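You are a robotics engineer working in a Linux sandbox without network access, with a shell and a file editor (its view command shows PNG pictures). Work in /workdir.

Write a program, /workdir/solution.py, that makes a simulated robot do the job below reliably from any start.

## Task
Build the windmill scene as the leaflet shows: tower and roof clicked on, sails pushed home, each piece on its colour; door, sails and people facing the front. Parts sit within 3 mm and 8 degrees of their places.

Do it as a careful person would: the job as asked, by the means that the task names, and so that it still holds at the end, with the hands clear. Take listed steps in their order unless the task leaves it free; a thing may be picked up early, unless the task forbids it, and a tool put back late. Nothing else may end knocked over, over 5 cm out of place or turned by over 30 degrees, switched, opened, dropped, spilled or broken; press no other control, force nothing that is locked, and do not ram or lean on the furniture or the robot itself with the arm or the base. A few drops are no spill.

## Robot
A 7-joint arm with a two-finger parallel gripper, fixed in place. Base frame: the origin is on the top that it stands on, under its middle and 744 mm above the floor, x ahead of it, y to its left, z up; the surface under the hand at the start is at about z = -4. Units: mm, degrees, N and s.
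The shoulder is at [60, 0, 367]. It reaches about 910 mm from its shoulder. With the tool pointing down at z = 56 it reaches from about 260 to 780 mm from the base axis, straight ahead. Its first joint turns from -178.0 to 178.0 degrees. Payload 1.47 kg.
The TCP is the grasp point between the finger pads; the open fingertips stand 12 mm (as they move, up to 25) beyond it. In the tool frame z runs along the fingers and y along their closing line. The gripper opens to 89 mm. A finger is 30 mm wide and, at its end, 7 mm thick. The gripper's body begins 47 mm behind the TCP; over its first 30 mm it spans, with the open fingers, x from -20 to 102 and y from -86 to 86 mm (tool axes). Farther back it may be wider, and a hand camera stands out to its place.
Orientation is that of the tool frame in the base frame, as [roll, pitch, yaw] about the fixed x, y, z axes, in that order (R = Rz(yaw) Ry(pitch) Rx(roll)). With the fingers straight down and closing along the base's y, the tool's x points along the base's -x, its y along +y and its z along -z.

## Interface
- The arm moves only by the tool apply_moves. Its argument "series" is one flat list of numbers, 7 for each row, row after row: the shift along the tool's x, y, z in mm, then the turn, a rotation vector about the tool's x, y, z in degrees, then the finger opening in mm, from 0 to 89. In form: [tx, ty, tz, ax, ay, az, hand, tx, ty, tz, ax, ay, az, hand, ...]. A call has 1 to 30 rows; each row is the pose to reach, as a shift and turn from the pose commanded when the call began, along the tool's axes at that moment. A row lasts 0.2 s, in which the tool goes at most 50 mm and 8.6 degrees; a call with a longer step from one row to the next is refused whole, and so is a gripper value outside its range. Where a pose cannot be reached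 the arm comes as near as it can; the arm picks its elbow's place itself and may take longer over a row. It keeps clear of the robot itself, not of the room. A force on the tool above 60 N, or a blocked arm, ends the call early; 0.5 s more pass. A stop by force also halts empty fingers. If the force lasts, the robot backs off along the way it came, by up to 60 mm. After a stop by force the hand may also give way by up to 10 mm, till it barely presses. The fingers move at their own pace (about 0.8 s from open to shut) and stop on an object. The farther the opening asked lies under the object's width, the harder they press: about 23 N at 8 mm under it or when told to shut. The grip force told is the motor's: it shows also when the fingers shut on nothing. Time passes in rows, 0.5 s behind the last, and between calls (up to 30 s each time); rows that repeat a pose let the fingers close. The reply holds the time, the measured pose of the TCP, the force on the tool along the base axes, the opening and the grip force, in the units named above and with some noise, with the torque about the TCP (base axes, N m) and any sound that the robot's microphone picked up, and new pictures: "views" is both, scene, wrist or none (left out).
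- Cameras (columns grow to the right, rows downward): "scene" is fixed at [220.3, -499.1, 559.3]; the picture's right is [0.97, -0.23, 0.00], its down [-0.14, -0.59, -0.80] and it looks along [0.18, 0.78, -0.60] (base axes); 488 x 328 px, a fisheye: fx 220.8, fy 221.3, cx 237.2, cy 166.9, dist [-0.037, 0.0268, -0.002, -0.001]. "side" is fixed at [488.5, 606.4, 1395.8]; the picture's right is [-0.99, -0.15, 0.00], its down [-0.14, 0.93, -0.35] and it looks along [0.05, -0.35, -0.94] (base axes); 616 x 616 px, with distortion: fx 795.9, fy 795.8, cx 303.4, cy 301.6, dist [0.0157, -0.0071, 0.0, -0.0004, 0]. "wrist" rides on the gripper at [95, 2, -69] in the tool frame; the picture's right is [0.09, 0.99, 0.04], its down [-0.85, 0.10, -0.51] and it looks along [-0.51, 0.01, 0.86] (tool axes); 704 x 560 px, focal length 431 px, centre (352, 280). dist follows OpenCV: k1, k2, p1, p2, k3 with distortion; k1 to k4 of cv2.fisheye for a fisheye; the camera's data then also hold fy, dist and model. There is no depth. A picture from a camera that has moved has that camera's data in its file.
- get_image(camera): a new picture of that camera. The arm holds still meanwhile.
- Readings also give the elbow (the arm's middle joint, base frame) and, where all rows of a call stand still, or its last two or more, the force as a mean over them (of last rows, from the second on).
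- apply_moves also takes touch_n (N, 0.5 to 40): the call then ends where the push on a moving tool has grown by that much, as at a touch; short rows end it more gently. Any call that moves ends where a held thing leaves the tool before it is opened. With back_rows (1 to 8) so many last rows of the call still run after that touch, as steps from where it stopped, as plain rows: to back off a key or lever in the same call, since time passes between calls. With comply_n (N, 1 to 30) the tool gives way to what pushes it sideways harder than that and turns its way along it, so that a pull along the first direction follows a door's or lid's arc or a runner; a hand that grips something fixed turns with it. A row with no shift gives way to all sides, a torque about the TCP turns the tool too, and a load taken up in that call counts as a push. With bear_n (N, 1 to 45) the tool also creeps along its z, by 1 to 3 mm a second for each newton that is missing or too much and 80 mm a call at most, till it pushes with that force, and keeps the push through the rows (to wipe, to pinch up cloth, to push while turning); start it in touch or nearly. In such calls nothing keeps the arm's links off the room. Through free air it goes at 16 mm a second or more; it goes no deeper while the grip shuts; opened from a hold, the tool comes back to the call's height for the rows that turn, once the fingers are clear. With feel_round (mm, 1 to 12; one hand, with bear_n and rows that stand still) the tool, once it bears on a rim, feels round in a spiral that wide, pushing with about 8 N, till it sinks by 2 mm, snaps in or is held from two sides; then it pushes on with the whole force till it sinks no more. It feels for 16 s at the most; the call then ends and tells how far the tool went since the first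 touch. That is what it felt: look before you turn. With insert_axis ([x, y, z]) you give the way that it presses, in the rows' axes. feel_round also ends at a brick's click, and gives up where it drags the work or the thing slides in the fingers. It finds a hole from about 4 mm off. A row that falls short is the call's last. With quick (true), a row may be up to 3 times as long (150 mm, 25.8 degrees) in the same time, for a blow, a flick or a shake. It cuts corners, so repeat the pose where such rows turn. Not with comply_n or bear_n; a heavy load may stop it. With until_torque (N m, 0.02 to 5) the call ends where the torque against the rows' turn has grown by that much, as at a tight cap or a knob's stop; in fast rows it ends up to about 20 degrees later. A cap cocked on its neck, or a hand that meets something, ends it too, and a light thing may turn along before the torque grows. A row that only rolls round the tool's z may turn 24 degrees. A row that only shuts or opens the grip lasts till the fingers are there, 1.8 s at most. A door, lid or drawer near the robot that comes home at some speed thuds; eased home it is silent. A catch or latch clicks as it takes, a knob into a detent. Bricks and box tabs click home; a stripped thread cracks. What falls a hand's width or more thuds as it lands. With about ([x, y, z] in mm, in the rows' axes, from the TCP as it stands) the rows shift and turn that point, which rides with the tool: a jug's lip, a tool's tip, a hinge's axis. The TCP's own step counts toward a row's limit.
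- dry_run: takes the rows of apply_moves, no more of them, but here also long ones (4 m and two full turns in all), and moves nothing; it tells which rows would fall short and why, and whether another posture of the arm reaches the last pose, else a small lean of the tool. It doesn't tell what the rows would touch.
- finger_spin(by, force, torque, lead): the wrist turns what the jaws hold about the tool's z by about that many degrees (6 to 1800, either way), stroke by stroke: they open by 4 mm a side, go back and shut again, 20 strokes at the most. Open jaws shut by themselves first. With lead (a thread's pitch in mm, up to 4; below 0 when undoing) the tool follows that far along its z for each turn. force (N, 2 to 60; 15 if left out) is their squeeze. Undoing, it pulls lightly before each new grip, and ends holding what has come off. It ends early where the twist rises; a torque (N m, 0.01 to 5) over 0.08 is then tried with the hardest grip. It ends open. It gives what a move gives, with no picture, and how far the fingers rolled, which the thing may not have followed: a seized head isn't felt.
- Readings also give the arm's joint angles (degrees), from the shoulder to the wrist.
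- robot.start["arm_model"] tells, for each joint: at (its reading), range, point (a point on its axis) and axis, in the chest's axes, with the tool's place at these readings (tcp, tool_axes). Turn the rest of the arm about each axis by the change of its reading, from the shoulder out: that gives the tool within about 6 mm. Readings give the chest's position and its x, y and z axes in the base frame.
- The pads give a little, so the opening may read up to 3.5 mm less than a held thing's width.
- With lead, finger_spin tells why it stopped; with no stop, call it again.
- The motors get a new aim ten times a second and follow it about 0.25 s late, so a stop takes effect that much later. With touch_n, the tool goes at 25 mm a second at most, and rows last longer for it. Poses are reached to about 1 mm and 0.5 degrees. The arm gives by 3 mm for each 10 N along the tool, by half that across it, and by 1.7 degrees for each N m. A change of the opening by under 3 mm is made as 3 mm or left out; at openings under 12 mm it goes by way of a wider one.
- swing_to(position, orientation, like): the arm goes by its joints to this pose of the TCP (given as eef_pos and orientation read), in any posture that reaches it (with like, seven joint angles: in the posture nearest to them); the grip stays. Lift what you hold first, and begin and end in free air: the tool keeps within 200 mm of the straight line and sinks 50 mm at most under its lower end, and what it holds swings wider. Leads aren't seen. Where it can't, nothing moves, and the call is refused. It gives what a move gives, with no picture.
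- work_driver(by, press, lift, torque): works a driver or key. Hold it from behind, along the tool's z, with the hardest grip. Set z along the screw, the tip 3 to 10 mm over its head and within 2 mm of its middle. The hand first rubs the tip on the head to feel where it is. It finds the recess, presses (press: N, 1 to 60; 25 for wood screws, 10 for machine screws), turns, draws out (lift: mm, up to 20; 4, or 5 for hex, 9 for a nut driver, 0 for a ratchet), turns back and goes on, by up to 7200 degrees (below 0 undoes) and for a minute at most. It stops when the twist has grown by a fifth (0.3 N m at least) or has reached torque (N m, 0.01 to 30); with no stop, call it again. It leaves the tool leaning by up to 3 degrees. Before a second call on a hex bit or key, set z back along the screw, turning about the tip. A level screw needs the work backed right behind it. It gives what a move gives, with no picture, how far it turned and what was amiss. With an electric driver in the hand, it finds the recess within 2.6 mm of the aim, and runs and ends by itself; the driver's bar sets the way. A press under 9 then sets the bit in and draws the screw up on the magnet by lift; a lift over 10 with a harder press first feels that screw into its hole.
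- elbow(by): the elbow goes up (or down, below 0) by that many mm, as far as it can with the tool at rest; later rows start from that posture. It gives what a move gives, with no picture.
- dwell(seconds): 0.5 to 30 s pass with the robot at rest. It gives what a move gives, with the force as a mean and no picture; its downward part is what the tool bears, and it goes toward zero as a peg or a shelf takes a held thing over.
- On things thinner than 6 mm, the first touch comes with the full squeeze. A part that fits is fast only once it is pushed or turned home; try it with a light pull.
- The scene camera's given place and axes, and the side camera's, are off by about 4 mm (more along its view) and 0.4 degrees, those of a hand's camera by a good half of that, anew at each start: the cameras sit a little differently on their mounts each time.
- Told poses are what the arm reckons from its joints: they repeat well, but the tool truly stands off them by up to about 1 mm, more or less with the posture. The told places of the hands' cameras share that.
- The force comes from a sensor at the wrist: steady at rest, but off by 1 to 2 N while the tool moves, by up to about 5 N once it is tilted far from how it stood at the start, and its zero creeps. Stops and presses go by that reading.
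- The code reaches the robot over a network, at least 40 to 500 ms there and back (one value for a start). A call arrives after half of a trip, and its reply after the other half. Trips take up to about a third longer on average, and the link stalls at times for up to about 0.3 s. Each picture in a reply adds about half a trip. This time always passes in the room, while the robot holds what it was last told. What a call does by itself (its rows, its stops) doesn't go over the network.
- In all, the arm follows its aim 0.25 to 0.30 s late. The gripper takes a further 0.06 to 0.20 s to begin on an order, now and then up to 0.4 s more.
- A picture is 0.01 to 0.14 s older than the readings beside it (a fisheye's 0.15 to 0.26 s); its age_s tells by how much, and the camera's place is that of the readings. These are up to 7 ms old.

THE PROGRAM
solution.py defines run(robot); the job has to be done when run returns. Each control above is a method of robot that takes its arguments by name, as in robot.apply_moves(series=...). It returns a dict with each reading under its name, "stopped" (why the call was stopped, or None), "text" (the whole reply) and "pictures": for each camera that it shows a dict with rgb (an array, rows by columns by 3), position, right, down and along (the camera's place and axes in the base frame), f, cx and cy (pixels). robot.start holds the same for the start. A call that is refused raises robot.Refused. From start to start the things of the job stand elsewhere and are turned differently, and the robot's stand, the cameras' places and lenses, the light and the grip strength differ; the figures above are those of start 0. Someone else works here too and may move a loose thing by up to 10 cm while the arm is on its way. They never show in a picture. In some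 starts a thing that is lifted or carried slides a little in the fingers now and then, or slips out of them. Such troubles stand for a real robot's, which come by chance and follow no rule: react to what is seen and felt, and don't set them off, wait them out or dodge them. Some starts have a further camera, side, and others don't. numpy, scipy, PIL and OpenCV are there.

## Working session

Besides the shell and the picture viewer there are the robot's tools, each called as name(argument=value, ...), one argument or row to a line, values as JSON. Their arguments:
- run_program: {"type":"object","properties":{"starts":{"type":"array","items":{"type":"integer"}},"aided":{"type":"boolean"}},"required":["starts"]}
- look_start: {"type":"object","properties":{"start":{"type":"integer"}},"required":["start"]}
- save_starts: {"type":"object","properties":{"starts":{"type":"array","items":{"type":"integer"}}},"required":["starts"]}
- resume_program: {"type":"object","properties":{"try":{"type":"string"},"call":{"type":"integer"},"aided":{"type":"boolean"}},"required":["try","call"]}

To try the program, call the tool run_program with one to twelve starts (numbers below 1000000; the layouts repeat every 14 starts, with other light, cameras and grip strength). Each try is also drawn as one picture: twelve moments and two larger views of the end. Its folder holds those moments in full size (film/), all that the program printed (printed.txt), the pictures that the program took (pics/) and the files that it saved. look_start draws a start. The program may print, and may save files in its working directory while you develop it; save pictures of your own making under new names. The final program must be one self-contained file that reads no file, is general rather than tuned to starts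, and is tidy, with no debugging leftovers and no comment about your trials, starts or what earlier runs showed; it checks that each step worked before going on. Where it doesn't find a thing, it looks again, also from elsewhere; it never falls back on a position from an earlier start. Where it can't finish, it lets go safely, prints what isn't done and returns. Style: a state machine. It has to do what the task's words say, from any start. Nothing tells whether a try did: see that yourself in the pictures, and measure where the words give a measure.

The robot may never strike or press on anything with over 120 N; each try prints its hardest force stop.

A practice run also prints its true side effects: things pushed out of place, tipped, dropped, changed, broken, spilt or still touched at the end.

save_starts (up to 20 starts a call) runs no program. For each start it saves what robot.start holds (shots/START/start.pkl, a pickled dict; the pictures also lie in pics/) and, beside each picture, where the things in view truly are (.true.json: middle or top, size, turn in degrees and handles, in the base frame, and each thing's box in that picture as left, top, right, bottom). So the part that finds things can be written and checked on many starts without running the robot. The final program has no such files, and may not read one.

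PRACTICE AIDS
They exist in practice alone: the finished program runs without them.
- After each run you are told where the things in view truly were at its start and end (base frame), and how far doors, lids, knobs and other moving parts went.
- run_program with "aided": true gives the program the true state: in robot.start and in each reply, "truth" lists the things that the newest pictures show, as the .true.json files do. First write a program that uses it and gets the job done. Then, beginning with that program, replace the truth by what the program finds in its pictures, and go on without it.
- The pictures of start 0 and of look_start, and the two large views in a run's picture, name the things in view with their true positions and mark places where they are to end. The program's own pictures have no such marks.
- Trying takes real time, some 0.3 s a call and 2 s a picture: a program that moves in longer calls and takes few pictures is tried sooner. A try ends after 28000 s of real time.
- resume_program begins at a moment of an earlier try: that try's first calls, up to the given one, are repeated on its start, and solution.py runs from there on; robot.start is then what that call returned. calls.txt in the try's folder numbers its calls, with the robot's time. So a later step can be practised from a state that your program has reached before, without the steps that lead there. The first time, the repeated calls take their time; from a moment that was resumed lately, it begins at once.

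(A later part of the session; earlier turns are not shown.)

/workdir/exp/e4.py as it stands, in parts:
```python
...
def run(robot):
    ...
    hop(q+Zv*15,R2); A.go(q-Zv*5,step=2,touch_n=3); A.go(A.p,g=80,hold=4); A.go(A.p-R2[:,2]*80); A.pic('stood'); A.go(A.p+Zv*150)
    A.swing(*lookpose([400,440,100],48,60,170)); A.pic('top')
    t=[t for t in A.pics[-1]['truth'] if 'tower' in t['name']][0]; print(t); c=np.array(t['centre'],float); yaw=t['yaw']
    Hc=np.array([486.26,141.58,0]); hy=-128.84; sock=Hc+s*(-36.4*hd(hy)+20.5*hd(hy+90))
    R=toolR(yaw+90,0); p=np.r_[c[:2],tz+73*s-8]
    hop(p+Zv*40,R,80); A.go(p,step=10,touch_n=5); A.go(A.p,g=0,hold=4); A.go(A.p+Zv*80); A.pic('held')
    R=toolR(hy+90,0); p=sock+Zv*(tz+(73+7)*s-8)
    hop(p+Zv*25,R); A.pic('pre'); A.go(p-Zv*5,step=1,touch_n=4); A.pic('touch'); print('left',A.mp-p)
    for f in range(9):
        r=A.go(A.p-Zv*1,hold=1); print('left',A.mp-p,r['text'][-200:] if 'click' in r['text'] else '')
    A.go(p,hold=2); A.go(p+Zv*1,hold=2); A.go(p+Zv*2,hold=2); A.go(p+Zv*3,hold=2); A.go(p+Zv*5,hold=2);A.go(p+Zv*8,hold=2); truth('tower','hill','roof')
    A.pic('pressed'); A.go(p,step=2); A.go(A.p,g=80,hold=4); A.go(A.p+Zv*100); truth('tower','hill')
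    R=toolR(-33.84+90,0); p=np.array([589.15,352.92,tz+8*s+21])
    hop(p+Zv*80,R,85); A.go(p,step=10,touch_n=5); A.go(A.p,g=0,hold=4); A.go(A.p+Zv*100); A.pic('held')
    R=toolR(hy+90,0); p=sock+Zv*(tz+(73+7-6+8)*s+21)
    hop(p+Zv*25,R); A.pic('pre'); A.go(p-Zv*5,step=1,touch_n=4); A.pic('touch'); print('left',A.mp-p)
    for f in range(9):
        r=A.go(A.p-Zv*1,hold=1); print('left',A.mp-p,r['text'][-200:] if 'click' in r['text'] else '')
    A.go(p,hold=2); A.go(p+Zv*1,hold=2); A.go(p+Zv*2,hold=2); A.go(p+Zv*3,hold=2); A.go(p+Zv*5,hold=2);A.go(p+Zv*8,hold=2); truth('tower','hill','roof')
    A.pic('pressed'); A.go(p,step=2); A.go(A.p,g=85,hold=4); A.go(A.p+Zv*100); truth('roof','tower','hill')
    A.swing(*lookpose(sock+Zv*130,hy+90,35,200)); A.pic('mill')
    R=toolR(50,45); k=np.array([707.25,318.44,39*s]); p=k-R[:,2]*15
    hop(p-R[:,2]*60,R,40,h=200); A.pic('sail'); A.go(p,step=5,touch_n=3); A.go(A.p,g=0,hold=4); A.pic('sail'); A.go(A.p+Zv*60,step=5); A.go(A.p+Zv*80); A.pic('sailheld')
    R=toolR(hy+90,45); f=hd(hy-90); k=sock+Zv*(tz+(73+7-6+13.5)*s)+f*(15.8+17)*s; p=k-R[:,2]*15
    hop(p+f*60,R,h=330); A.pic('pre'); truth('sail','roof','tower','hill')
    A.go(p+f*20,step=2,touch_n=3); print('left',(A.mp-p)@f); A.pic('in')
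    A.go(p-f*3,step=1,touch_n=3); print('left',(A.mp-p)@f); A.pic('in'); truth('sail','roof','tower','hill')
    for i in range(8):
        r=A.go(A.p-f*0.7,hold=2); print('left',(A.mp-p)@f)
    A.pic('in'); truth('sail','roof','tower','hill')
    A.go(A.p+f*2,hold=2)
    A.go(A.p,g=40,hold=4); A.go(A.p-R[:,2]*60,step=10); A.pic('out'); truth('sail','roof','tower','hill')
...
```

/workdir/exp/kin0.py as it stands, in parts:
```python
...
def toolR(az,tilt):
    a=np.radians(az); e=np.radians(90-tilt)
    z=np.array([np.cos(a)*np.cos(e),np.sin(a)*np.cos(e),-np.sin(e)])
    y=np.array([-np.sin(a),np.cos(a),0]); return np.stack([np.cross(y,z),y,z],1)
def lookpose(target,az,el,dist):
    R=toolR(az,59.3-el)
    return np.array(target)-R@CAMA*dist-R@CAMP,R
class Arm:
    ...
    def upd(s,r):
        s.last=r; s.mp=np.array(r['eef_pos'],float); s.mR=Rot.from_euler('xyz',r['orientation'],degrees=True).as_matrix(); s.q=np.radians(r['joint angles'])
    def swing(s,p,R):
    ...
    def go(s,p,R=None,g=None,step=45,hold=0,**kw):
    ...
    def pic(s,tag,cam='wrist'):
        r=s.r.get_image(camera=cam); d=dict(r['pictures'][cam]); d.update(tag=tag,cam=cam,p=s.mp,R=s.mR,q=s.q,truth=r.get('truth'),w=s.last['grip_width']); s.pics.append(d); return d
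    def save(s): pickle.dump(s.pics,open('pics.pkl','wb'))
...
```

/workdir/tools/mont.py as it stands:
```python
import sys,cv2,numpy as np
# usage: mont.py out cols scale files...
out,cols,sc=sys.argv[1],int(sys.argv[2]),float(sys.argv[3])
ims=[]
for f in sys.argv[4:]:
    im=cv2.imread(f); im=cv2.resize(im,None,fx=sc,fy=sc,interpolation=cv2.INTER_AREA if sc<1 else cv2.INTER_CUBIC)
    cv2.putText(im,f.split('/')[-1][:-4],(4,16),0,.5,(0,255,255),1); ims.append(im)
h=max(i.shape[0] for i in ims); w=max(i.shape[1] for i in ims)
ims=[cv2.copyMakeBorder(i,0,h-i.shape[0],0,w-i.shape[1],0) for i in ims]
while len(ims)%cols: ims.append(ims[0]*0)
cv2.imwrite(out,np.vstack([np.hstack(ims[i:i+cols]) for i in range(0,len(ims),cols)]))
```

View /workdir/tmp/a.png

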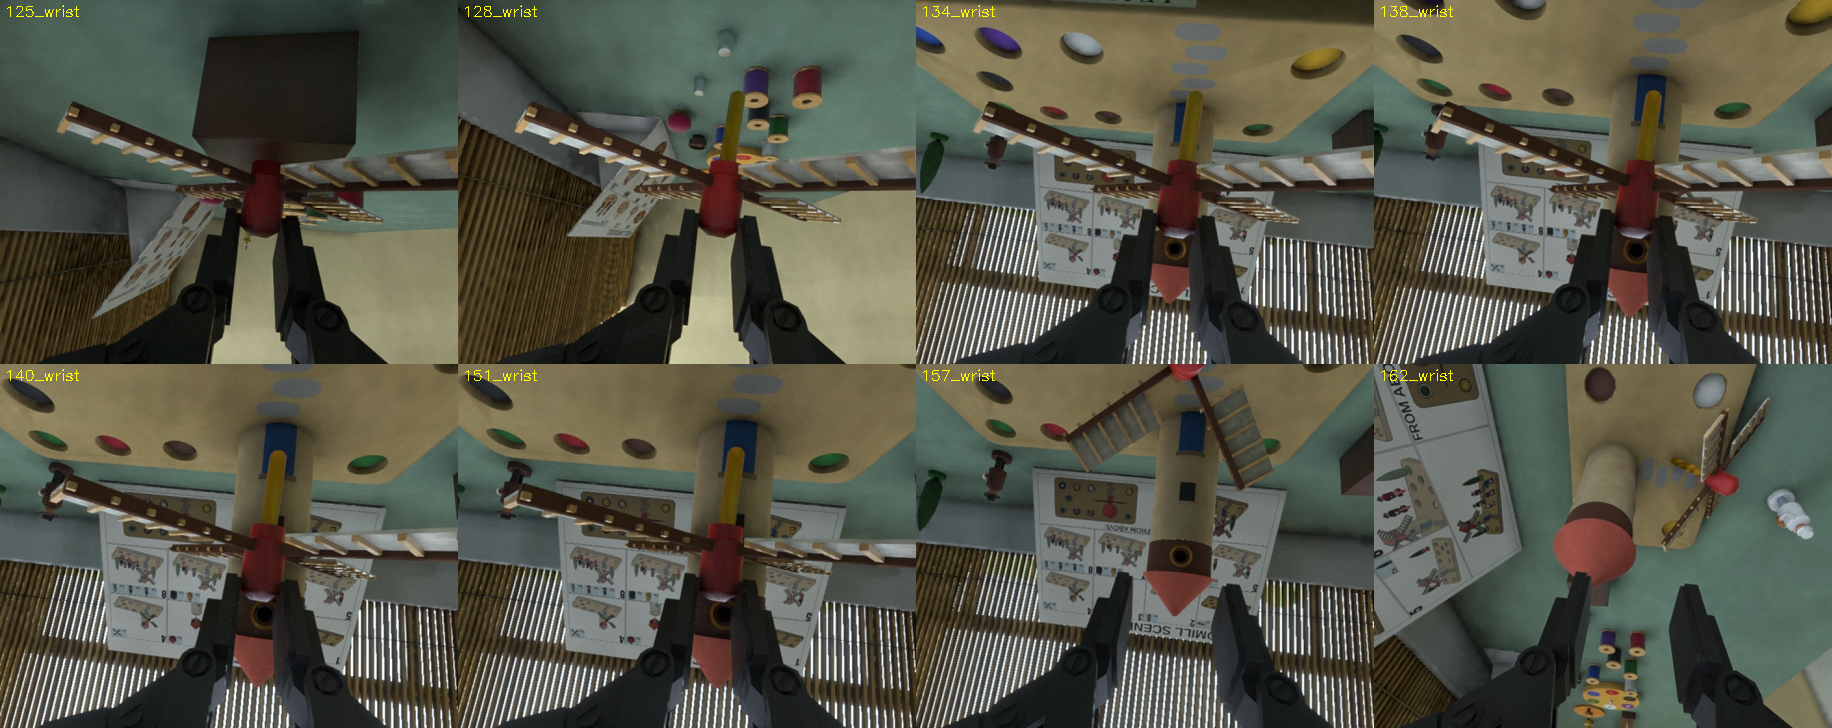

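```bash
cd /workdir && python - <<'E'
s=open('exp/e4.py').read()
s=s.replace("""    for f in range(9):
        r=A.go(A.p-Zv*1,hold=1); print('left',A.mp-p,r['text'][-200:] if 'click' in r['text'] else '')
""","""    for f in range(14):
        r=A.go(A.p-Zv*2,hold=1); print('left',A.mp-p)
        if r.get('heard'): break
""").replace("A.go(p,hold=2); A.go(p+Zv*1,hold=2); A.go(p+Zv*2,hold=2); A.go(p+Zv*3,hold=2); A.go(p+Zv*5,hold=2);A.go(p+Zv*8,hold=2)","p=A.mp; A.go(p,hold=2); A.go(p+Zv*2,hold=2); A.go(p+Zv*4,hold=2); A.go(p+Zv*6,hold=2)")
s=s.replace("R=toolR(50,45)","R=toolR(-40,45)").replace("R=toolR(hy+90,45); f=","R=toolR(hy-90,-45); f=")
open('exp/e4.py','w').write(s)
E
cat exp/kin0.py exp/e4.py > solution.py
```

```text
(no output)
```

run_program(
  starts=[9],
  aided=true,
)

```text
start 9: the program ran to its end; ended at 189 s after 132 calls; force stops 0; side effects: none; picture: runs/011_start9/film.png
truly, at the start (base frame, mm): plaster hill middle [486.0, 142.0, 4.0], turned -129.0 degrees; sail cross middle [708.0, 319.0, 36.0], turned -131.0 degrees; clay cypress middle [364.0, -151.0, 48.0], turned -115.0 degrees; clay cypress middle [434.0, -291.0, 48.0], turned -123.0 degrees; brown shepherd figure middle [478.0, -103.0, 28.0], turned -54.0 degrees; red drummer figure middle [299.0, 276.0, 28.0], turned -119.0 degrees; clay well middle [210.0, 119.0, 7.0], turned 48.0 degrees; clay sack middle [336.0, 138.0, 15.0], turned 158.0 degrees; white miller figure middle [418.0, 329.0, 28.0], turned 94.0 degrees; purple lavender seller figure middle [293.0, -44.0, 28.0], turned -81.0 degrees; blue water carrier figure middle [320.0, 214.0, 28.0], turned 130.0 degrees; mill tower middle [453.0, 429.0, 20.0], turned 175.0 degrees; mill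 roof middle [589.0, 353.0, 27.0], turned -34.0 degrees; leaflet middle [714.0, 3.0, 115.0], turned -130.0 degrees
truly, at the end (base frame, mm): plaster hill middle [488.0, 142.0, 4.0], turned -129.0 degrees; sail cross middle [513.0, 203.0, 139.0], turned 51.0 degrees; clay cypress middle [364.0, -151.0, 48.0], turned -115.0 degrees; clay cypress middle [434.0, -291.0, 48.0], turned -123.0 degrees; brown shepherd figure middle [478.0, -103.0, 28.0], turned -54.0 degrees; red drummer figure middle [299.0, 276.0, 28.0], turned -119.0 degrees; clay well middle [210.0, 119.0, 7.0], turned 48.0 degrees; clay sack middle [336.0, 138.0, 15.0], turned 158.0 degrees; white miller figure middle [418.0, 329.0, 28.0], turned 94.0 degrees; purple lavender seller figure middle [293.0, -44.0, 28.0], turned -81.0 degrees; blue water carrier figure middle [320.0, 214.0, 28.0], turned 130.0 degrees; mill tower middle [555.0, 169.0, 67.0], turned -128.0 degrees; mill roof middle [555.0, 169.0, 156.0], turned -127.0 degrees; leaflet middle [714.0, 3.0, 115.0], turned -130.0 degrees; sail holder middle [708.0, 319.0, 15.0], turned -121.0 degrees; steel thimble middle [792.0, 411.0, 3.0], turned -117.0 degrees
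```

```bash
cd /workdir && grep -v ^swing runs/011_start9/log.txt | tail -n +22 | grep -v '^left \[.*\]' | sed 's/dq \[[^]]*\]//; s/the force on the tool changed by as much as was asked.*//' | cut -c1-330;  python tools/mont.py tmp/a.png 4 0.65 $(ls runs/011_start9/pics/*wrist.png | tail -8)
```

```text
go [553.3 168.4 117.2] dp [-0.4  0.1  6.6]  F [0.3, 0.2, -2.5] w 55.2 27.7 {'stopped': "stopped in row 23: 
go [552.9 168.5 121.8] dp [0.6 0.1 2.1]  F [-0.6, -0.2, 2.2] w 55.2 27.4 {}
go [552.9 168.5 119.8] dp [1.  0.3 4. ]  F [-1.8, -0.7, 6.3] w 55.2 27.5 {}
go [552.9 168.5 117.8] dp [1.1 0.5 6. ]  F [-2.2, -1.2, 9.6] w 55.2 27.5 {}
go [552.9 168.5 115.8] dp [1.5 0.4 7.8]  F [-3.2, -1.1, 12.8] w 55.2 27.7 {}
go [552.9 168.5 113.8] dp [2.7 0.  9.6]  F [-3.5, -2.1, 14.7] w 55.2 27.9 {}
go [552.9 168.5 111.8] dp [ 3.2 -0.2 11. ]  F [-3.9, -2.7, 18.5] w 55.2 27.9 {}
go [552.9 168.5 109.8] dp [ 1.4  0.5 12.2]  F [-9.2, -3.2, 22.6] w 55.2 28.4 {'heard': 'snap'}
go [554.3 169.  122. ] dp [-0.1 -0.1  0. ]  F [1.1, 0.5, -1.8] w 55.2 27.9 {'mean force': [1.26, 0.72, -0.97]}
go [554.3 169.  124. ] dp [-0.5 -0.3 -1.9]  F [1.8, 0.8, -6.7] w 55.2 27.1 {'mean force': [2.33, 1.05, -6.12]}
go [554.3 169.  126. ] dp [-0.5 -0.5 -3.9]  F [-0.6, -0.4, -12.7] w 55.2 28.0 {'mean force': [0.14, 0.34, -11.48]}
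go [554.3 169.  128. ] dp [-0.4 -0.6 -4.3]  F [-0.7, 0.1, -14.2] w 55.2 28.0 {'mean force': [-0.73, 0.11, -14.2]}
   TRUTH [('plaster hill', [488.0, 142.0, 5.0], -129.0, 0, [-8.0, 19.0]), ('mill tower', [555.0, 169.0, 69.0], -129.0, 0, [5.0, 133.0]), ('mill roof', [589.0, 353.0, 27.0], -34.0, 0, [-8.0, 62.0])]
go [554.3 169.  122. ] dp [0.4 0.3 0. ]  F [-2.2, -0.9, -4.6] w 55.2 27.4 {}
go [554.3 169.  122. ] dp [ 0.1 -0.1  0.1]  F [0.3, 0.0, 0.4] w 79.6 0.0 {'mean force': [-0.25, -0.21, -0.27]}
go [554.3 169.  222. ] dp [-0.2  0.  -0.3]  F [0.0, -0.1, 0.2] w 79.6 0.0 {}
   TRUTH [('plaster hill', [488.0, 142.0, 4.0], -129.0, 0, [-8.0, 16.0]), ('mill tower', [555.0, 169.0, 67.0], -128.0, 0, [4.0, 131.0])]
go [554.3 169.  280. ] dp [-0.5 -0.3 -0.1]  F [-0.1, 0.1, 0.3] w 79.6 0.1 {}
go [589.2 352.9 280. ] dp [ 0.1 -0.1  0.2]  F [0.1, 0.1, 0.4] w 84.4 0.0 {'mean force': [-0.01, 0.01, 0.46]}
go [589.2 352.9 106.7] dp [1.1 1.5 1. ]  F [0.1, 0.4, 1.1] w 84.4 0.2 {}
go [589.2 352.9  26.7] dp [0.2 0.3 0.2]  F [0.1, 0.2, 0.5] w 84.4 0.0 {}
go [589.2 352.9  26.7] dp [0.1 0.4 0.1]  F [-0.2, 0.1, 0.9] w 60.0 27.0 {'mean force': [0.0, 0.14, 0.69]}
go [589.2 352.9 126.7] dp [-0.4  0.2  0.4]  F [0.1, 0.1, 0.0] w 60.0 27.4 {}
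go [589.2 352.9 280. ] dp [ 0.1 -0.1  0.3]  F [0.1, 0.4, 0.0] w 60.0 27.1 {}
go [553.3 168.4 179.7] dp [0.3 0.4 0.4]  F [0.1, 0.4, -0.1] w 60.0 27.3 {}
go [553.3 168.4 149.7] dp [0.7 0.3 6.7]  F [1.4, 1.2, 0.6] w 59.6 26.5 {'stopped': "stopped in row 23: 
go [554.  168.7 154.4] dp [-0.1  0.   2. ]  F [1.8, 1.6, 3.5] w 59.6 26.3 {}
go [554.  168.7 152.4] dp [ 0.2 -0.1  3.9]  F [0.6, 1.1, 6.7] w 59.6 26.8 {}
go [554.  168.7 150.4] dp [0.6 0.1 5.8]  F [-1.6, 0.6, 10.6] w 59.6 26.8 {}
go [554.  168.7 148.4] dp [1.  0.3 7.8]  F [-2.4, 0.4, 12.5] w 59.6 27.2 {}
go [554.  168.7 146.4] dp [1.2 0.5 9.4]  F [-3.1, -0.3, 15.9] w 59.6 26.5 {}
go [554.  168.7 144.4] dp [ 1.5  0.7 11. ]  F [-5.3, -1.2, 19.0] w 59.6 26.6 {}
go [554.  168.7 142.4] dp [ 2.3  0.8 11.5]  F [-5.2, -1.4, 19.9] w 59.6 27.1 {}
go [554.  168.7 140.4] dp [ 2.6  0.6 12.7]  F [-4.2, -0.6, 20.1] w 59.6 26.7 {}
go [554.  168.7 138.4] dp [ 2.7  0.6 13.1]  F [-4.7, -0.7, 21.0] w 60.0 27.9 {}
go [554.  168.7 136.4] dp [ 3.   0.7 12.2]  F [-3.6, -1.5, 19.2] w 60.4 27.4 {}
go [554.  168.7 134.4] dp [ 2.2 -0.1  9.6]  F [-2.4, -1.4, 16.4] w 61.6 26.8 {}
go [554.  168.7 132.4] dp [ 2.3 -0.2 11.4]  F [-3.9, -1.7, 19.3] w 61.6 26.5 {}
go [554.  168.7 130.4] dp [ 2.4 -0.1 13.4]  F [-6.2, -2.3, 23.3] w 61.6 26.2 {}
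go [554.  168.7 128.4] dp [ 2.6 -0.1 15.2]  F [-8.3, -3.2, 27.2] w 61.6 26.2 {}
go [556.6 168.6 143.6] dp [-0.6  0.1  1.6]  F [-0.1, 0.3, 3.7] w 60.0 27.6 {'mean force': [0.18, 0.35, 3.74]}
go [556.6 168.6 145.6] dp [-0.5  0.1 -0.2]  F [0.1, 0.5, 1.2] w 60.0 27.1 {'mean force': [0.31, 0.58, 1.23]}
go [556.6 168.6 147.6] dp [-0.5  0.1 -0.4]  F [0.1, 0.2, -0.3] w 59.6 26.6 {'mean force': [0.24, 0.24, -0.42]}
go [556.6 168.6 149.6] dp [-0.4 -0.1 -0.6]  F [-0.1, 0.2, -0.2] w 59.6 26.6 {'mean force': [-0.04, 0.24, -0.23]}
   TRUTH [('plaster hill', [488.0, 142.0, 4.0], -129.0, 0, [-8.0, 16.0]), ('mill tower', [555.0, 169.0, 67.0], -128.0, 0, [4.0, 131.0]), ('mill roof', [555.0, 169.0, 160.0], -129.0, 1, [124.0, 196.0])]
go [556.6 168.6 143.6] dp [-0.2  0.2  1.8]  F [-0.8, -0.4, 3.7] w 59.6 26.5 {}
go [556.6 168.6 143.6] dp [-0.3  0.2  1.8]  F [0.1, 0.0, 0.1] w 85.2 0.1 {'mean force': [0.0, 0.0, 0.31]}
go [556.6 168.6 243.6] dp [-0.9 -0.7  0.1]  F [0.0, 0.4, 0.3] w 85.2 0.0 {}
   TRUTH [('plaster hill', [488.0, 142.0, 4.0], -129.0, 0, [-8.0, 16.0]), ('mill tower', [555.0, 169.0, 67.0], -128.0, 0, [4.0, 131.0]), ('mill roof', [555.0, 169.0, 156.0], -129.0, 0, [121.0, 191.0])]
go [666.6 352.5 200. ] dp [-0.4  0.5  0. ]  F [0.6, 0.1, 0.6] w 39.6 0.1 {'mean force': [0.76, 0.04, 0.74]}
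go [666.6 352.5 120.5] dp [ 0.4 -0.   0. ]  F [0.8, -0.1, 0.7] w 39.6 0.0 {}
go [699.1 325.3  78. ] dp [-0.2  0.2  0.3]  F [0.6, 0.3, 1.0] w 39.6 0.0 {}
go [699.1 325.3  78. ] dp [-0.1  0.   0.2]  F [0.6, 0.4, 1.0] w 19.2 28.1 {'mean force': [0.75, 0.28, 0.97]}
go [699.1 325.3 138. ] dp [-0.3  0.1  0.2]  F [0.8, 0.2, 0.4] w 19.2 28.2 {}
go [699.1 325.3 218. ] dp [-0.8  0.  -0.4]  F [0.8, 0.1, 0.2] w 19.2 27.8 {}
go [699.1 325.3 330. ] dp [-0.1  0.3  0.3]  F [0.8, 0.3, 0.5] w 19.2 27.8 {}
go [454.2 248.2 153.8] dp [-0.5  0.3 -0.5]  F [0.7, 0.1, 0.4] w 19.2 27.8 {}
   TRUTH [('plaster hill', [488.0, 142.0, 4.0], -129.0, 0, [-8.0, 16.0]), ('sail cross', [487.0, 222.0, 142.0], 51.0, 90, [66.0, 218.0]), ('mill tower', [555.0, 169.0, 67.0], -128.0, 0, [4.0, 131.0]), ('mill roof', [555.0, 169.0, 156.0], -129.0, 0, [121.0, 191.0]), ('sail holder', [708.0, 319.0, 15.0], -121.0, 0, [-8.0, 38.0])]
go [485.3 223.1 153.8] dp [-12.1  10.5   0. ]  F [0.9, -0.1, 0.4] w 19.2 28.2 {'stopped': "stopped in row 15: 
left 36.00927145887172
go [503.2 208.7 153.8] dp [-28.7  23.9   0.6]  F [0.9, -0.3, 1.5] w 19.2 27.9 {'stopped': "stopped in row 4: 
left 34.36955329973075
   TRUTH [('plaster hill', [488.0, 142.0, 4.0], -129.0, 0, [-8.0, 16.0]), ('sail cross', [507.0, 207.0, 144.0], 51.0, 91, [68.0, 221.0]), ('mill tower', [555.0, 169.0, 67.0], -128.0, 0, [4.0, 131.0]), ('mill roof', [554.0, 169.0, 156.0], -128.0, 0, [121.0, 191.0]), ('sail holder', [708.0, 319.0, 15.0], -121.0, 0, [-8.0, 38.0])]
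go [475.  232.2 154.4] dp [-0.9 -0.1 -0.4]  F [0.7, 0.5, 1.9] w 19.2 28.1 {'mean force': [0.87, 0.52, 1.99]}
left 34.367539559375906
go [475.6 231.7 154.4] dp [-0.3 -0.1 -0.4]  F [0.6, 0.3, 1.5] w 19.2 27.9 {'mean force': [0.44, 0.29, 1.49]}
left 33.11928530212104
go [476.1 231.3 154.4] dp [-0.2 -0.4 -0.3]  F [0.7, 0.0, 1.1] w 19.2 28.1 {'mean force': [0.71, 0.18, 1.2]}
left 32.21294169087179
go [476.7 230.8 154.4] dp [-0.8  0.2 -0.3]  F [0.8, 0.1, 1.2] w 19.2 27.9 {'mean force': [0.88, -0.16, 1.1]}
left 32.27565646478775
go [477.2 230.4 154.4] dp [-0.9 -0.5 -0.3]  F [0.8, 0.4, 1.2] w 19.2 28.0 {'mean force': [0.65, 0.34, 1.2]}
left 31.27423382248708
go [477.8 230.  154.4] dp [-1.5 -0.1 -0.4]  F [0.5, 0.3, 1.0] w 19.2 27.6 {'mean force': [0.56, 0.31, 1.19]}
left 31.27423382248708
go [478.3 229.5 154.4] dp [-0.6  0.1 -0.3]  F [0.8, 0.2, 1.2] w 19.2 28.0 {'mean force': [0.71, 0.19, 1.22]}
left 29.99562904845165
go [478.9 229.1 154.4] dp [-0.5 -0.7 -0.4]  F [0.8, 0.3, 1.1] w 19.2 28.5 {'mean force': [0.71, 0.32, 1.19]}
left 28.697821535316287
   TRUTH [('plaster hill', [488.0, 142.0, 4.0], -129.0, 0, [-8.0, 16.0]), ('sail cross', [511.0, 202.0, 144.0], 51.0, 92, [67.0, 221.0]), ('mill tower', [555.0, 169.0, 67.0], -128.0, 0, [4.0, 131.0]), ('mill roof', [555.0, 169.0, 156.0], -126.0, 0, [121.0, 191.0]), ('sail holder', [708.0, 319.0, 15.0], -121.0, 0, [-8.0, 38.0])]
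go [477.3 230.3 154.4] dp [-0.8 -0.7 -0.5]  F [1.0, -0.1, 0.6] w 19.2 28.3 {'mean force': [0.92, 0.03, 0.74]}
go [477.3 230.3 154.4] dp [-0.8 -0.7 -0.6]  F [1.1, -0.1, 0.5] w 39.6 0.1 {'mean force': [0.89, -0.03, 0.64]}
go [444.3 256.9 196.8] dp [-0.4 -0.3 -1. ]  F [1.0, -0.2, 0.7] w 39.6 0.1 {}
   TRUTH [('plaster hill', [488.0, 142.0, 4.0], -129.0, 0, [-8.0, 16.0]), ('sail cross', [513.0, 203.0, 139.0], 51.0, 100, [58.0, 221.0]), ('mill tower', [555.0, 169.0, 67.0], -128.0, 0, [4.0, 131.0]), ('mill roof', [555.0, 169.0, 156.0], -127.0, 0, [121.0, 191.0]), ('sail holder', [708.0, 319.0, 15.0], -121.0, 0, [-8.0, 38.0])]
go [444.3 256.9 346.8] dp [-1.1 -0.2 -0.3]  F [0.6, 0.0, 0.9] w 39.6 0.0 {}
```

View /workdir/tmp/a.png

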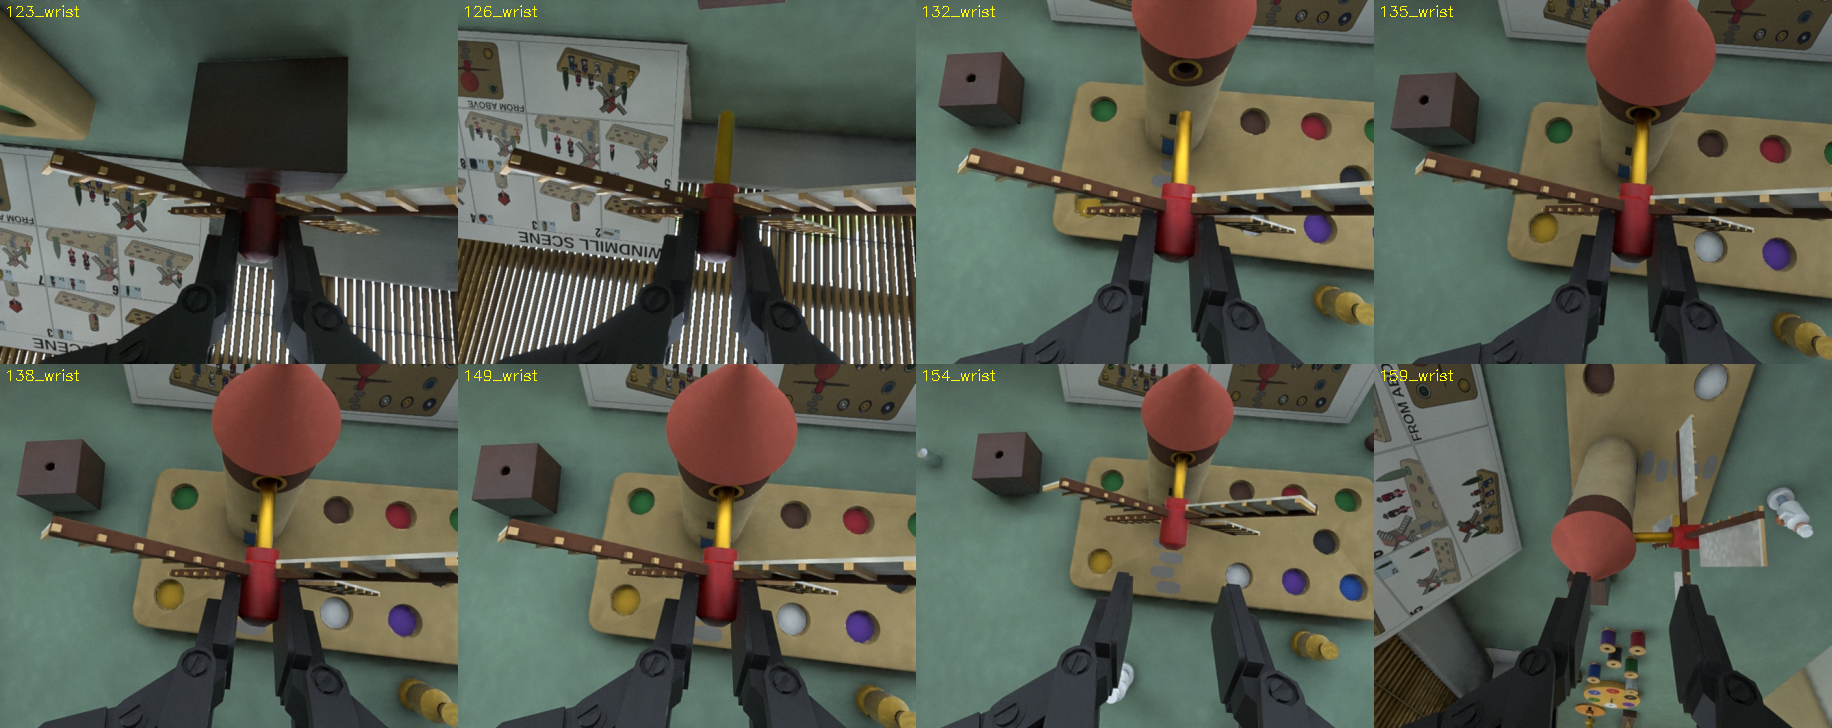

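```bash
cd /workdir && cat > exp/e5.py <<'E'
import sys
def hd(a): a=np.radians(a); return np.array([np.cos(a),np.sin(a),0])
Zv=np.array([0,0,1.])
def run(robot):
    sys.stdout=open('log.txt','w',buffering=1)
    print(robot.start.keys())
    if 'arm_model' not in robot.start:
        st=pickle.load(open('/workdir/shots/9/start.pkl','rb')); cur=robot.start; robot.start=st; A=Arm(robot); A.upd(cur); A.p=A.mp; A.R=A.mR
    else: A=Arm(robot)
    s=1.729; tz=-8.1
    def truth(*ns):
        d=A.pic('side','side'); t=[t for t in d['truth'] if any(n in t['name'] for n in ns)]
        print('   TRUTH',[(x['name'],x['centre'],x['yaw'],x['tilt'],x['foot_top_z']) for x in t]); return [x for x in t if ns[0] in x['name']][0] if t else None
    def hop(p,R,g=None,h=280):
        if A.p[2]<h-10: A.go([*A.p[:2],h])
        A.swing([p[0],p[1],max(p[2],h)],R)
        if g is not None: A.go(A.p,g=g,hold=3)
        A.go(p)
    hy=-128.7; sock=np.array([554.8,169.0,0])
    R=toolR(hy+90,0); hop(sock+Zv*220,R,20); A.go(sock+Zv*195,step=1,touch_n=3); A.pic('cone')
    for f in range(14):
        r=A.go(A.p-Zv*2,hold=1); print('z',A.mp)
        if r.get('heard') or r['contact_force'][2]>48: break
    A.go(sock+Zv*230); truth('roof','tower','hill')
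    R=toolR(-40,45); k=np.array([707.25,318.44,39*s]); p=k-R[:,2]*15
    hop(p-R[:,2]*60,R,40,h=280); A.go(p,step=5,touch_n=3); A.go(A.p,g=0,hold=4); A.go(A.p+Zv*60,step=5); A.go(A.p+Zv*80); A.pic('sailheld')
    R=toolR(hy-90,-45); f=hd(hy-90); k=sock+Zv*(tz+(73+7-6+13.5)*s)+f*(15.8+17)*s; p=k-R[:,2]*15
    hop(p+f*60,R,h=330); A.pic('pre'); truth('sail c','roof','tower','hill')
    A.go(p+f*20,step=2,touch_n=3); print('left',(A.mp-p)@f); A.pic('in')
    A.go(p-f*3,step=1,touch_n=3); print('left',(A.mp-p)@f); A.pic('in'); truth('sail c','roof','tower','hill')
    for i in range(12):
        r=A.go(A.p-f*0.7,hold=2); print('left',(A.mp-p)@f)
        if r.get('heard'): break
    A.pic('in'); truth('sail c','roof','tower','hill')
    for i in range(4): A.go(A.p+f*1.5,hold=2)
    A.go(A.p,g=40,hold=4); A.go(A.p-R[:,2]*60,step=10); A.pic('out'); truth('sail c','roof','tower','hill')
    A.go(A.p+Zv*150)
    A.swing(*lookpose(sock+Zv*140+f*30,hy+180,50,200)); A.pic('mill')
    robot.dwell(seconds=30); A.pic('mill'); truth('sail c')
    A.save()
E
cat exp/kin0.py exp/e5.py > solution.py; sed -n 88,106p runs/011_start9/calls.txt | cut -c1-200
```

```text
88 134.8 s apply_moves
89 137.2 s apply_moves
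90 138.5 s apply_moves
91 138.6 s get_image
92 140.2 s swing_to
93 140.3 s get_image
94 142.3 s swing_to
95 144.4 s apply_moves
96 145.6 s apply_moves
97 145.6 s get_image
98 148.7 s apply_moves
99 151.0 s apply_moves
100 151.1 s get_image
101 154.4 s apply_moves
102 155.4 s apply_moves
103 155.5 s get_image
104 156.9 s apply_moves
105 159.8 s swing_to
106 162.7 s swing_to
```

```bash
cd /workdir && cat runs/011_start9/calls.txt | awk '{printf "%s:%s ",$1,substr($4,1,1)}'; echo; grep -v '^left' runs/011_start9/log.txt | grep -n "243.6\]" | cut -c1-80; ls runs/011_start9/pics | grep png | tr '\n' ' '
```

```text
1:g 2:s 3:s 4:s 5:s 6:a 7:a 8:a 9:a 10:g 11:a 12:g 13:a 14:s 15:s 16:a 17:a 18:a 19:a 20:g 21:a 22:g 23:s 24:s 25:a 26:a 27:a 28:a 29:a 30:g 31:a 32:s 33:a 34:g 35:a 36:g 37:a 38:a 39:a 40:a 41:a 42:a 43:a 44:a 45:a 46:a 47:a 48:g 49:g 50:a 51:a 52:a 53:g 54:a 55:s 56:a 57:a 58:a 59:a 60:a 61:g 62:a 63:s 64:a 65:g 66:a 67:g 68:a 69:a 70:a 71:a 72:a 73:a 74:a 75:a 76:a 77:a 78:a 79:a 80:a 81:a 82:a 83:a 84:a 85:a 86:g 87:g 88:a 89:a 90:a 91:g 92:s 93:g 94:s 95:a 96:a 97:g 98:a 99:a 100:g 101:a 102:a 103:g 104:a 105:s 106:s 107:a 108:g 109:g 110:a 111:g 112:a 113:g 114:g 115:a 116:a 117:a 118:a 119:a 120:a 121:a 122:a 123:g 124:g 125:a 126:a 127:a 128:g 129:g 130:a 131:s 132:g 
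80:go [556.6 168.6 243.6] dp [-0.9 -0.7  0.1] dq [ -1. -10.   1.  -4.   0.  14. 
000_scene.png 000_side.png 000_wrist.png 001_side.png 013_wrist.png 015_wrist.png 025_wrist.png 027_wrist.png 038_wrist.png 043_wrist.png 046_wrist.png 060_side.png 061_wrist.png 066_side.png 076_wrist.png 082_wrist.png 085_wrist.png 106_side.png 107_wrist.png 112_side.png 114_wrist.png 119_wrist.png 123_wrist.png 126_wrist.png 132_wrist.png 133_side.png 135_wrist.png 138_wrist.png 139_side.png 149_wrist.png 150_side.png 154_wrist.png 155_side.png 159_wrist.png 
```

resume_program(
  try="011_start9",
  call=90,
  aided=true,
)

```text
start 9: the program ran to its end; ended at 254 s after 64 calls; force stops 0; side effects: the hand isn't clear of wm sails; picture: runs/012_start9/film.png
truly, at the start (base frame, mm): plaster hill middle [486.0, 142.0, 4.0], turned -129.0 degrees; sail cross middle [708.0, 319.0, 36.0], turned -131.0 degrees; clay cypress middle [364.0, -151.0, 48.0], turned -115.0 degrees; clay cypress middle [434.0, -291.0, 48.0], turned -123.0 degrees; brown shepherd figure middle [478.0, -103.0, 28.0], turned -54.0 degrees; red drummer figure middle [299.0, 276.0, 28.0], turned -119.0 degrees; clay well middle [210.0, 119.0, 7.0], turned 48.0 degrees; clay sack middle [336.0, 138.0, 15.0], turned 158.0 degrees; white miller figure middle [418.0, 329.0, 28.0], turned 94.0 degrees; purple lavender seller figure middle [293.0, -44.0, 28.0], turned -81.0 degrees; blue water carrier figure middle [320.0, 214.0, 28.0], turned 130.0 degrees; mill tower middle [453.0, 429.0, 20.0], turned 175.0 degrees; mill roof middle [589.0, 353.0, 27.0], turned -34.0 degrees; leaflet middle [714.0, 3.0, 115.0], turned -130.0 degrees
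truly, at the end (base frame, mm): plaster hill middle [493.0, 140.0, 4.0], turned -130.0 degrees; sail cross middle [539.0, 183.0, 143.0], turned 51.0 degrees; clay cypress middle [364.0, -151.0, 48.0], turned -115.0 degrees; clay cypress middle [434.0, -291.0, 48.0], turned -123.0 degrees; brown shepherd figure middle [478.0, -103.0, 28.0], turned -54.0 degrees; red drummer figure middle [299.0, 276.0, 28.0], turned -119.0 degrees; clay well middle [210.0, 119.0, 7.0], turned 48.0 degrees; clay sack middle [336.0, 138.0, 15.0], turned 158.0 degrees; white miller figure middle [418.0, 329.0, 28.0], turned 94.0 degrees; purple lavender seller figure middle [293.0, -44.0, 28.0], turned -81.0 degrees; blue water carrier figure middle [320.0, 214.0, 28.0], turned 130.0 degrees; mill tower middle [561.0, 165.0, 67.0], turned -130.0 degrees; mill roof middle [561.0, 165.0, 155.0], turned -130.0 degrees; leaflet middle [714.0, 3.0, 115.0], turned -130.0 degrees; sail holder middle [707.0, 318.0, 15.0], turned -121.0 degrees; steel thimble middle [792.0, 411.0, 3.0], turned -117.0 degrees
```

```bash
cd /workdir && d=$(ls -d runs/* | tail -1); echo $d; grep -v ^swing $d/log.txt | sed 's/dq \[[^]]*\]//; s/the force on the tool changed by as much as was asked.*//' | cut -c1-330;  python tools/mont.py tmp/a.png 4 0.65 $(ls $d/pics/*wrist.png | tail -9 | head -8)
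```

```text
runs/012_start9
dict_keys(['stopped', 'text', 'time_s', 'eef_pos', 'orientation', 'contact_force', 'moment', 'grip_width', 'gripper_force', 'joint angles', 'elbow', "joints allow a turn about the tool's z of", 'chest position', 'chest axes', 'truth', 'pictures', 'arm_model'])
go [555.8 167.7 280. ] dp [ 0.1  0.5 -0.6]  F [-0.1, 0.5, 0.3] w 88.8 0.0 {}
go [554.8 169.  280. ] dp [ 0.2 -0.  -0. ]  F [0.0, 0.3, 0.3] w 20.4 0.0 {'mean force': [0.02, 0.25, 0.25]}
go [554.8 169.  220. ] dp [ 0.2 -0.1  0.2]  F [0.2, 0.2, 0.7] w 20.4 0.1 {}
go [554.8 169.  195. ] dp [0.3 0.1 9.9]  F [-0.1, 0.2, 0.9] w 20.8 0.7 {'stopped': "stopped in row 19: 
go [555.1 169.1 202.9] dp [0.4 0.1 1.8]  F [-0.8, 0.0, 3.8] w 20.8 0.6 {}
z [555.5 169.2 204.7]
go [555.1 169.1 200.9] dp [0.5 0.2 3.4]  F [-1.2, -0.7, 6.8] w 21.2 1.9 {}
z [555.6 169.3 204.3]
go [555.1 169.1 198.9] dp [0.1 0.5 3.5]  F [-2.1, -0.8, 8.2] w 24.8 12.5 {}
z [555.2 169.6 202.4]
go [555.1 169.1 196.9] dp [0.4 0.2 6.4]  F [-3.1, -0.8, 11.8] w 22.4 15.8 {}
z [555.5 169.3 203.3]
go [555.1 169.1 194.9] dp [0.7 0.5 8.4]  F [-4.7, -1.6, 14.8] w 22.4 16.2 {}
z [555.8 169.6 203.3]
go [555.1 169.1 192.9] dp [ 1.6  0.1 10.2]  F [-4.6, -1.4, 17.5] w 22.0 15.5 {}
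z [556.7 169.2 203.1]
go [555.1 169.1 190.9] dp [ 1.5  0.4 11.8]  F [-7.1, -2.4, 21.7] w 21.6 16.7 {'heard': 'snap'}
z [556.6 169.5 202.7]
go [554.8 169.  230. ] dp [-0.6  0.2  0.1]  F [0.3, -0.1, 0.2] w 19.2 0.1 {'stopped': 'stopped in row 1: the held thing left the tool; the commanded pose is now the measured one', 'stopped in row 1': 'the held thing left the tool; the commanded pose is now the measured one'}
   TRUTH [('plaster hill', [489.0, 143.0, 4.0], -129.0, 0, [-8.0, 16.0]), ('mill tower', [556.0, 170.0, 67.0], -128.0, 0, [4.0, 131.0]), ('mill roof', [556.0, 170.0, 155.0], -129.0, 0, [120.0, 190.0])]
go [554.2 169.2 280. ] dp [-0.5 -0.2 -0.3]  F [0.1, 0.2, 0.3] w 19.6 0.0 {}
go [666.6 352.5 280. ] dp [-0.2  0.1 -0.1]  F [0.8, 0.1, 0.6] w 39.6 0.0 {'mean force': [0.73, 0.04, 0.69]}
go [666.6 352.5 120.5] dp [-0.3  0.3 -0.6]  F [0.8, 0.3, 0.8] w 39.6 0.2 {}
go [699.1 325.3  78. ] dp [-0.  -0.4 -0.3]  F [0.6, 0.2, 0.9] w 39.6 0.1 {}
go [699.1 325.3  78. ] dp [-0.  -0.3 -0.2]  F [0.8, 0.1, 1.1] w 19.2 28.1 {'mean force': [0.76, 0.12, 0.95]}
go [699.1 325.3 138. ] dp [-0.1  0.1 -0.1]  F [0.6, -0.1, 0.2] w 19.2 28.3 {}
go [699.1 325.3 218. ] dp [-0.3  0.   0.1]  F [0.9, 0.2, 0.5] w 19.2 27.5 {}
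go [699.1 325.3 330. ] dp [-0.2  0.3  0.4]  F [0.4, 0.3, 0.9] w 19.2 27.7 {}
go [455.4 248.6 153.8] dp [-0.4  0.3 -0.1]  F [0.9, -0.2, 0.7] w 19.2 27.8 {}
   TRUTH [('plaster hill', [489.0, 143.0, 4.0], -129.0, 0, [-8.0, 16.0]), ('sail cross', [488.0, 223.0, 143.0], 51.0, 90, [67.0, 219.0]), ('mill tower', [556.0, 170.0, 67.0], -128.0, 0, [4.0, 131.0]), ('mill roof', [556.0, 170.0, 155.0], -129.0, 0, [120.0, 190.0])]
go [486.7 223.6 153.8] dp [-0.3  0.6  0.5]  F [1.5, 2.0, 0.3] w 19.2 28.0 {}
left 20.57703277387444
go [504.6 209.2 153.8] dp [-1.2  1.6  0.2]  F [0.6, 1.2, 0.7] w 19.2 28.5 {'stopped': "stopped in row 23: 
left -1.0685357457756033
   TRUTH [('plaster hill', [489.0, 143.0, 4.0], -129.0, 0, [-8.0, 16.0]), ('sail cross', [536.0, 185.0, 144.0], 51.0, 90, [68.0, 220.0]), ('mill tower', [556.0, 170.0, 67.0], -128.0, 0, [4.0, 131.0]), ('mill roof', [556.0, 170.0, 155.0], -129.0, 0, [120.0, 190.0])]
go [503.9 210.4 154. ] dp [-0.6  0.3  0. ]  F [1.7, 2.7, 0.6] w 19.2 27.9 {'mean force': [1.53, 2.24, 0.44]}
left -1.0530169706753816
go [504.5 209.9 154. ] dp [-1.2  0.8  0.1]  F [-0.3, 2.8, 0.9] w 19.2 27.7 {'mean force': [-0.08, 2.75, 0.96]}
left -1.0530169706753816
go [505.  209.5 154. ] dp [-1.6  1.2  0.1]  F [-2.2, 2.9, 1.7] w 19.2 27.7 {'mean force': [-2.14, 2.71, 1.63]}
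left -1.131060011409188
go [505.6 209.  154. ] dp [-2.2  1.6  0.1]  F [-1.8, 3.6, 1.1] w 19.2 27.6 {'mean force': [-1.74, 3.55, 1.3]}
left -1.193584277042755
go [506.1 208.6 154. ] dp [-1.7  1.4  0.3]  F [-1.9, 3.0, 1.3] w 19.2 27.8 {'mean force': [-1.8, 3.14, 1.35]}
left -2.3491602781825045
go [506.7 208.2 154. ] dp [-2.3  1.8  0.3]  F [-1.8, 3.0, 1.1] w 19.2 27.7 {'mean force': [-1.79, 3.12, 1.29]}
left -2.3491602781825045
go [507.2 207.7 154. ] dp [-1.7  1.7  0.3]  F [-2.0, 3.1, 1.4] w 19.2 27.8 {'mean force': [-1.92, 3.14, 1.43]}
left -3.582779320056104
go [507.8 207.3 154. ] dp [-1.4  1.4  0.2]  F [-1.9, 3.2, 1.3] w 19.2 28.1 {'mean force': [-1.99, 3.18, 1.42]}
left -4.7228365460955875
go [508.3 206.9 154. ] dp [-1.9  1.8  0.2]  F [-2.0, 3.1, 1.3] w 19.2 27.9 {'mean force': [-1.99, 3.17, 1.37]}
left -4.7228365460955875
go [508.9 206.4 154. ] dp [-1.3  1.4  0.3]  F [-1.6, 3.2, 1.4] w 19.2 27.9 {'mean force': [-1.72, 3.23, 1.27]}
left -6.2220714256037395
go [509.4 206.  154. ] dp [-1.9  1.8  0.3]  F [-1.8, 4.0, 1.0] w 19.2 27.1 {'mean force': [-1.79, 3.78, 1.17]}
left -6.1440283848698884
go [510.  205.5 154. ] dp [-1.6  1.5  0.3]  F [-2.0, 3.5, 1.4] w 19.2 27.6 {'mean force': [-1.98, 3.42, 1.36]}
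left -7.346609876542939
   TRUTH [('plaster hill', [493.0, 140.0, 4.0], -130.0, 0, [-8.0, 16.0]), ('sail cross', [541.0, 181.0, 144.0], 51.0, 90, [68.0, 219.0]), ('mill tower', [561.0, 165.0, 67.0], -130.0, 0, [4.0, 131.0]), ('mill roof', [561.0, 165.0, 155.0], -130.0, 0, [120.0, 190.0])]
go [508.8 206.5 154. ] dp [-0.4  0.5  0.2]  F [1.7, 2.9, 0.1] w 19.2 27.8 {'mean force': [1.64, 2.93, 0.19]}
go [507.6 207.4 154. ] dp [ 0.7 -0.4  0.2]  F [3.5, 1.8, -0.2] w 19.2 28.1 {'mean force': [3.22, 1.91, -0.1]}
go [506.4 208.4 154. ] dp [ 1.5 -1.2  0.4]  F [4.4, 1.7, 0.1] w 19.2 27.7 {'mean force': [4.34, 1.71, -0.08]}
go [505.3 209.3 154. ] dp [ 0.7 -0.7  0.4]  F [3.2, 1.5, 0.3] w 19.2 27.8 {'mean force': [3.31, 1.43, 0.22]}
go [505.3 209.3 154. ] dp [-0.4 -0.4  0. ]  F [0.9, 0.2, 1.0] w 39.6 0.0 {'mean force': [1.24, 0.4, 0.84]}
go [472.2 235.8 196.4] dp [-0.8 -0.1 -0.3]  F [0.9, 0.1, 0.7] w 39.6 0.0 {}
   TRUTH [('plaster hill', [493.0, 140.0, 4.0], -130.0, 0, [-8.0, 16.0]), ('sail cross', [539.0, 183.0, 143.0], 51.0, 92, [63.0, 224.0]), ('mill tower', [561.0, 165.0, 67.0], -130.0, 0, [4.0, 131.0]), ('mill roof', [561.0, 165.0, 155.0], -130.0, 0, [120.0, 190.0])]
go [472.2 235.8 346.4] dp [-0.8  0.1 -0.6]  F [0.7, -0.1, 0.5] w 39.6 0.0 {}
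   TRUTH [('sail cross', [539.0, 183.0, 143.0], 51.0, 92, [63.0, 224.0])]
```

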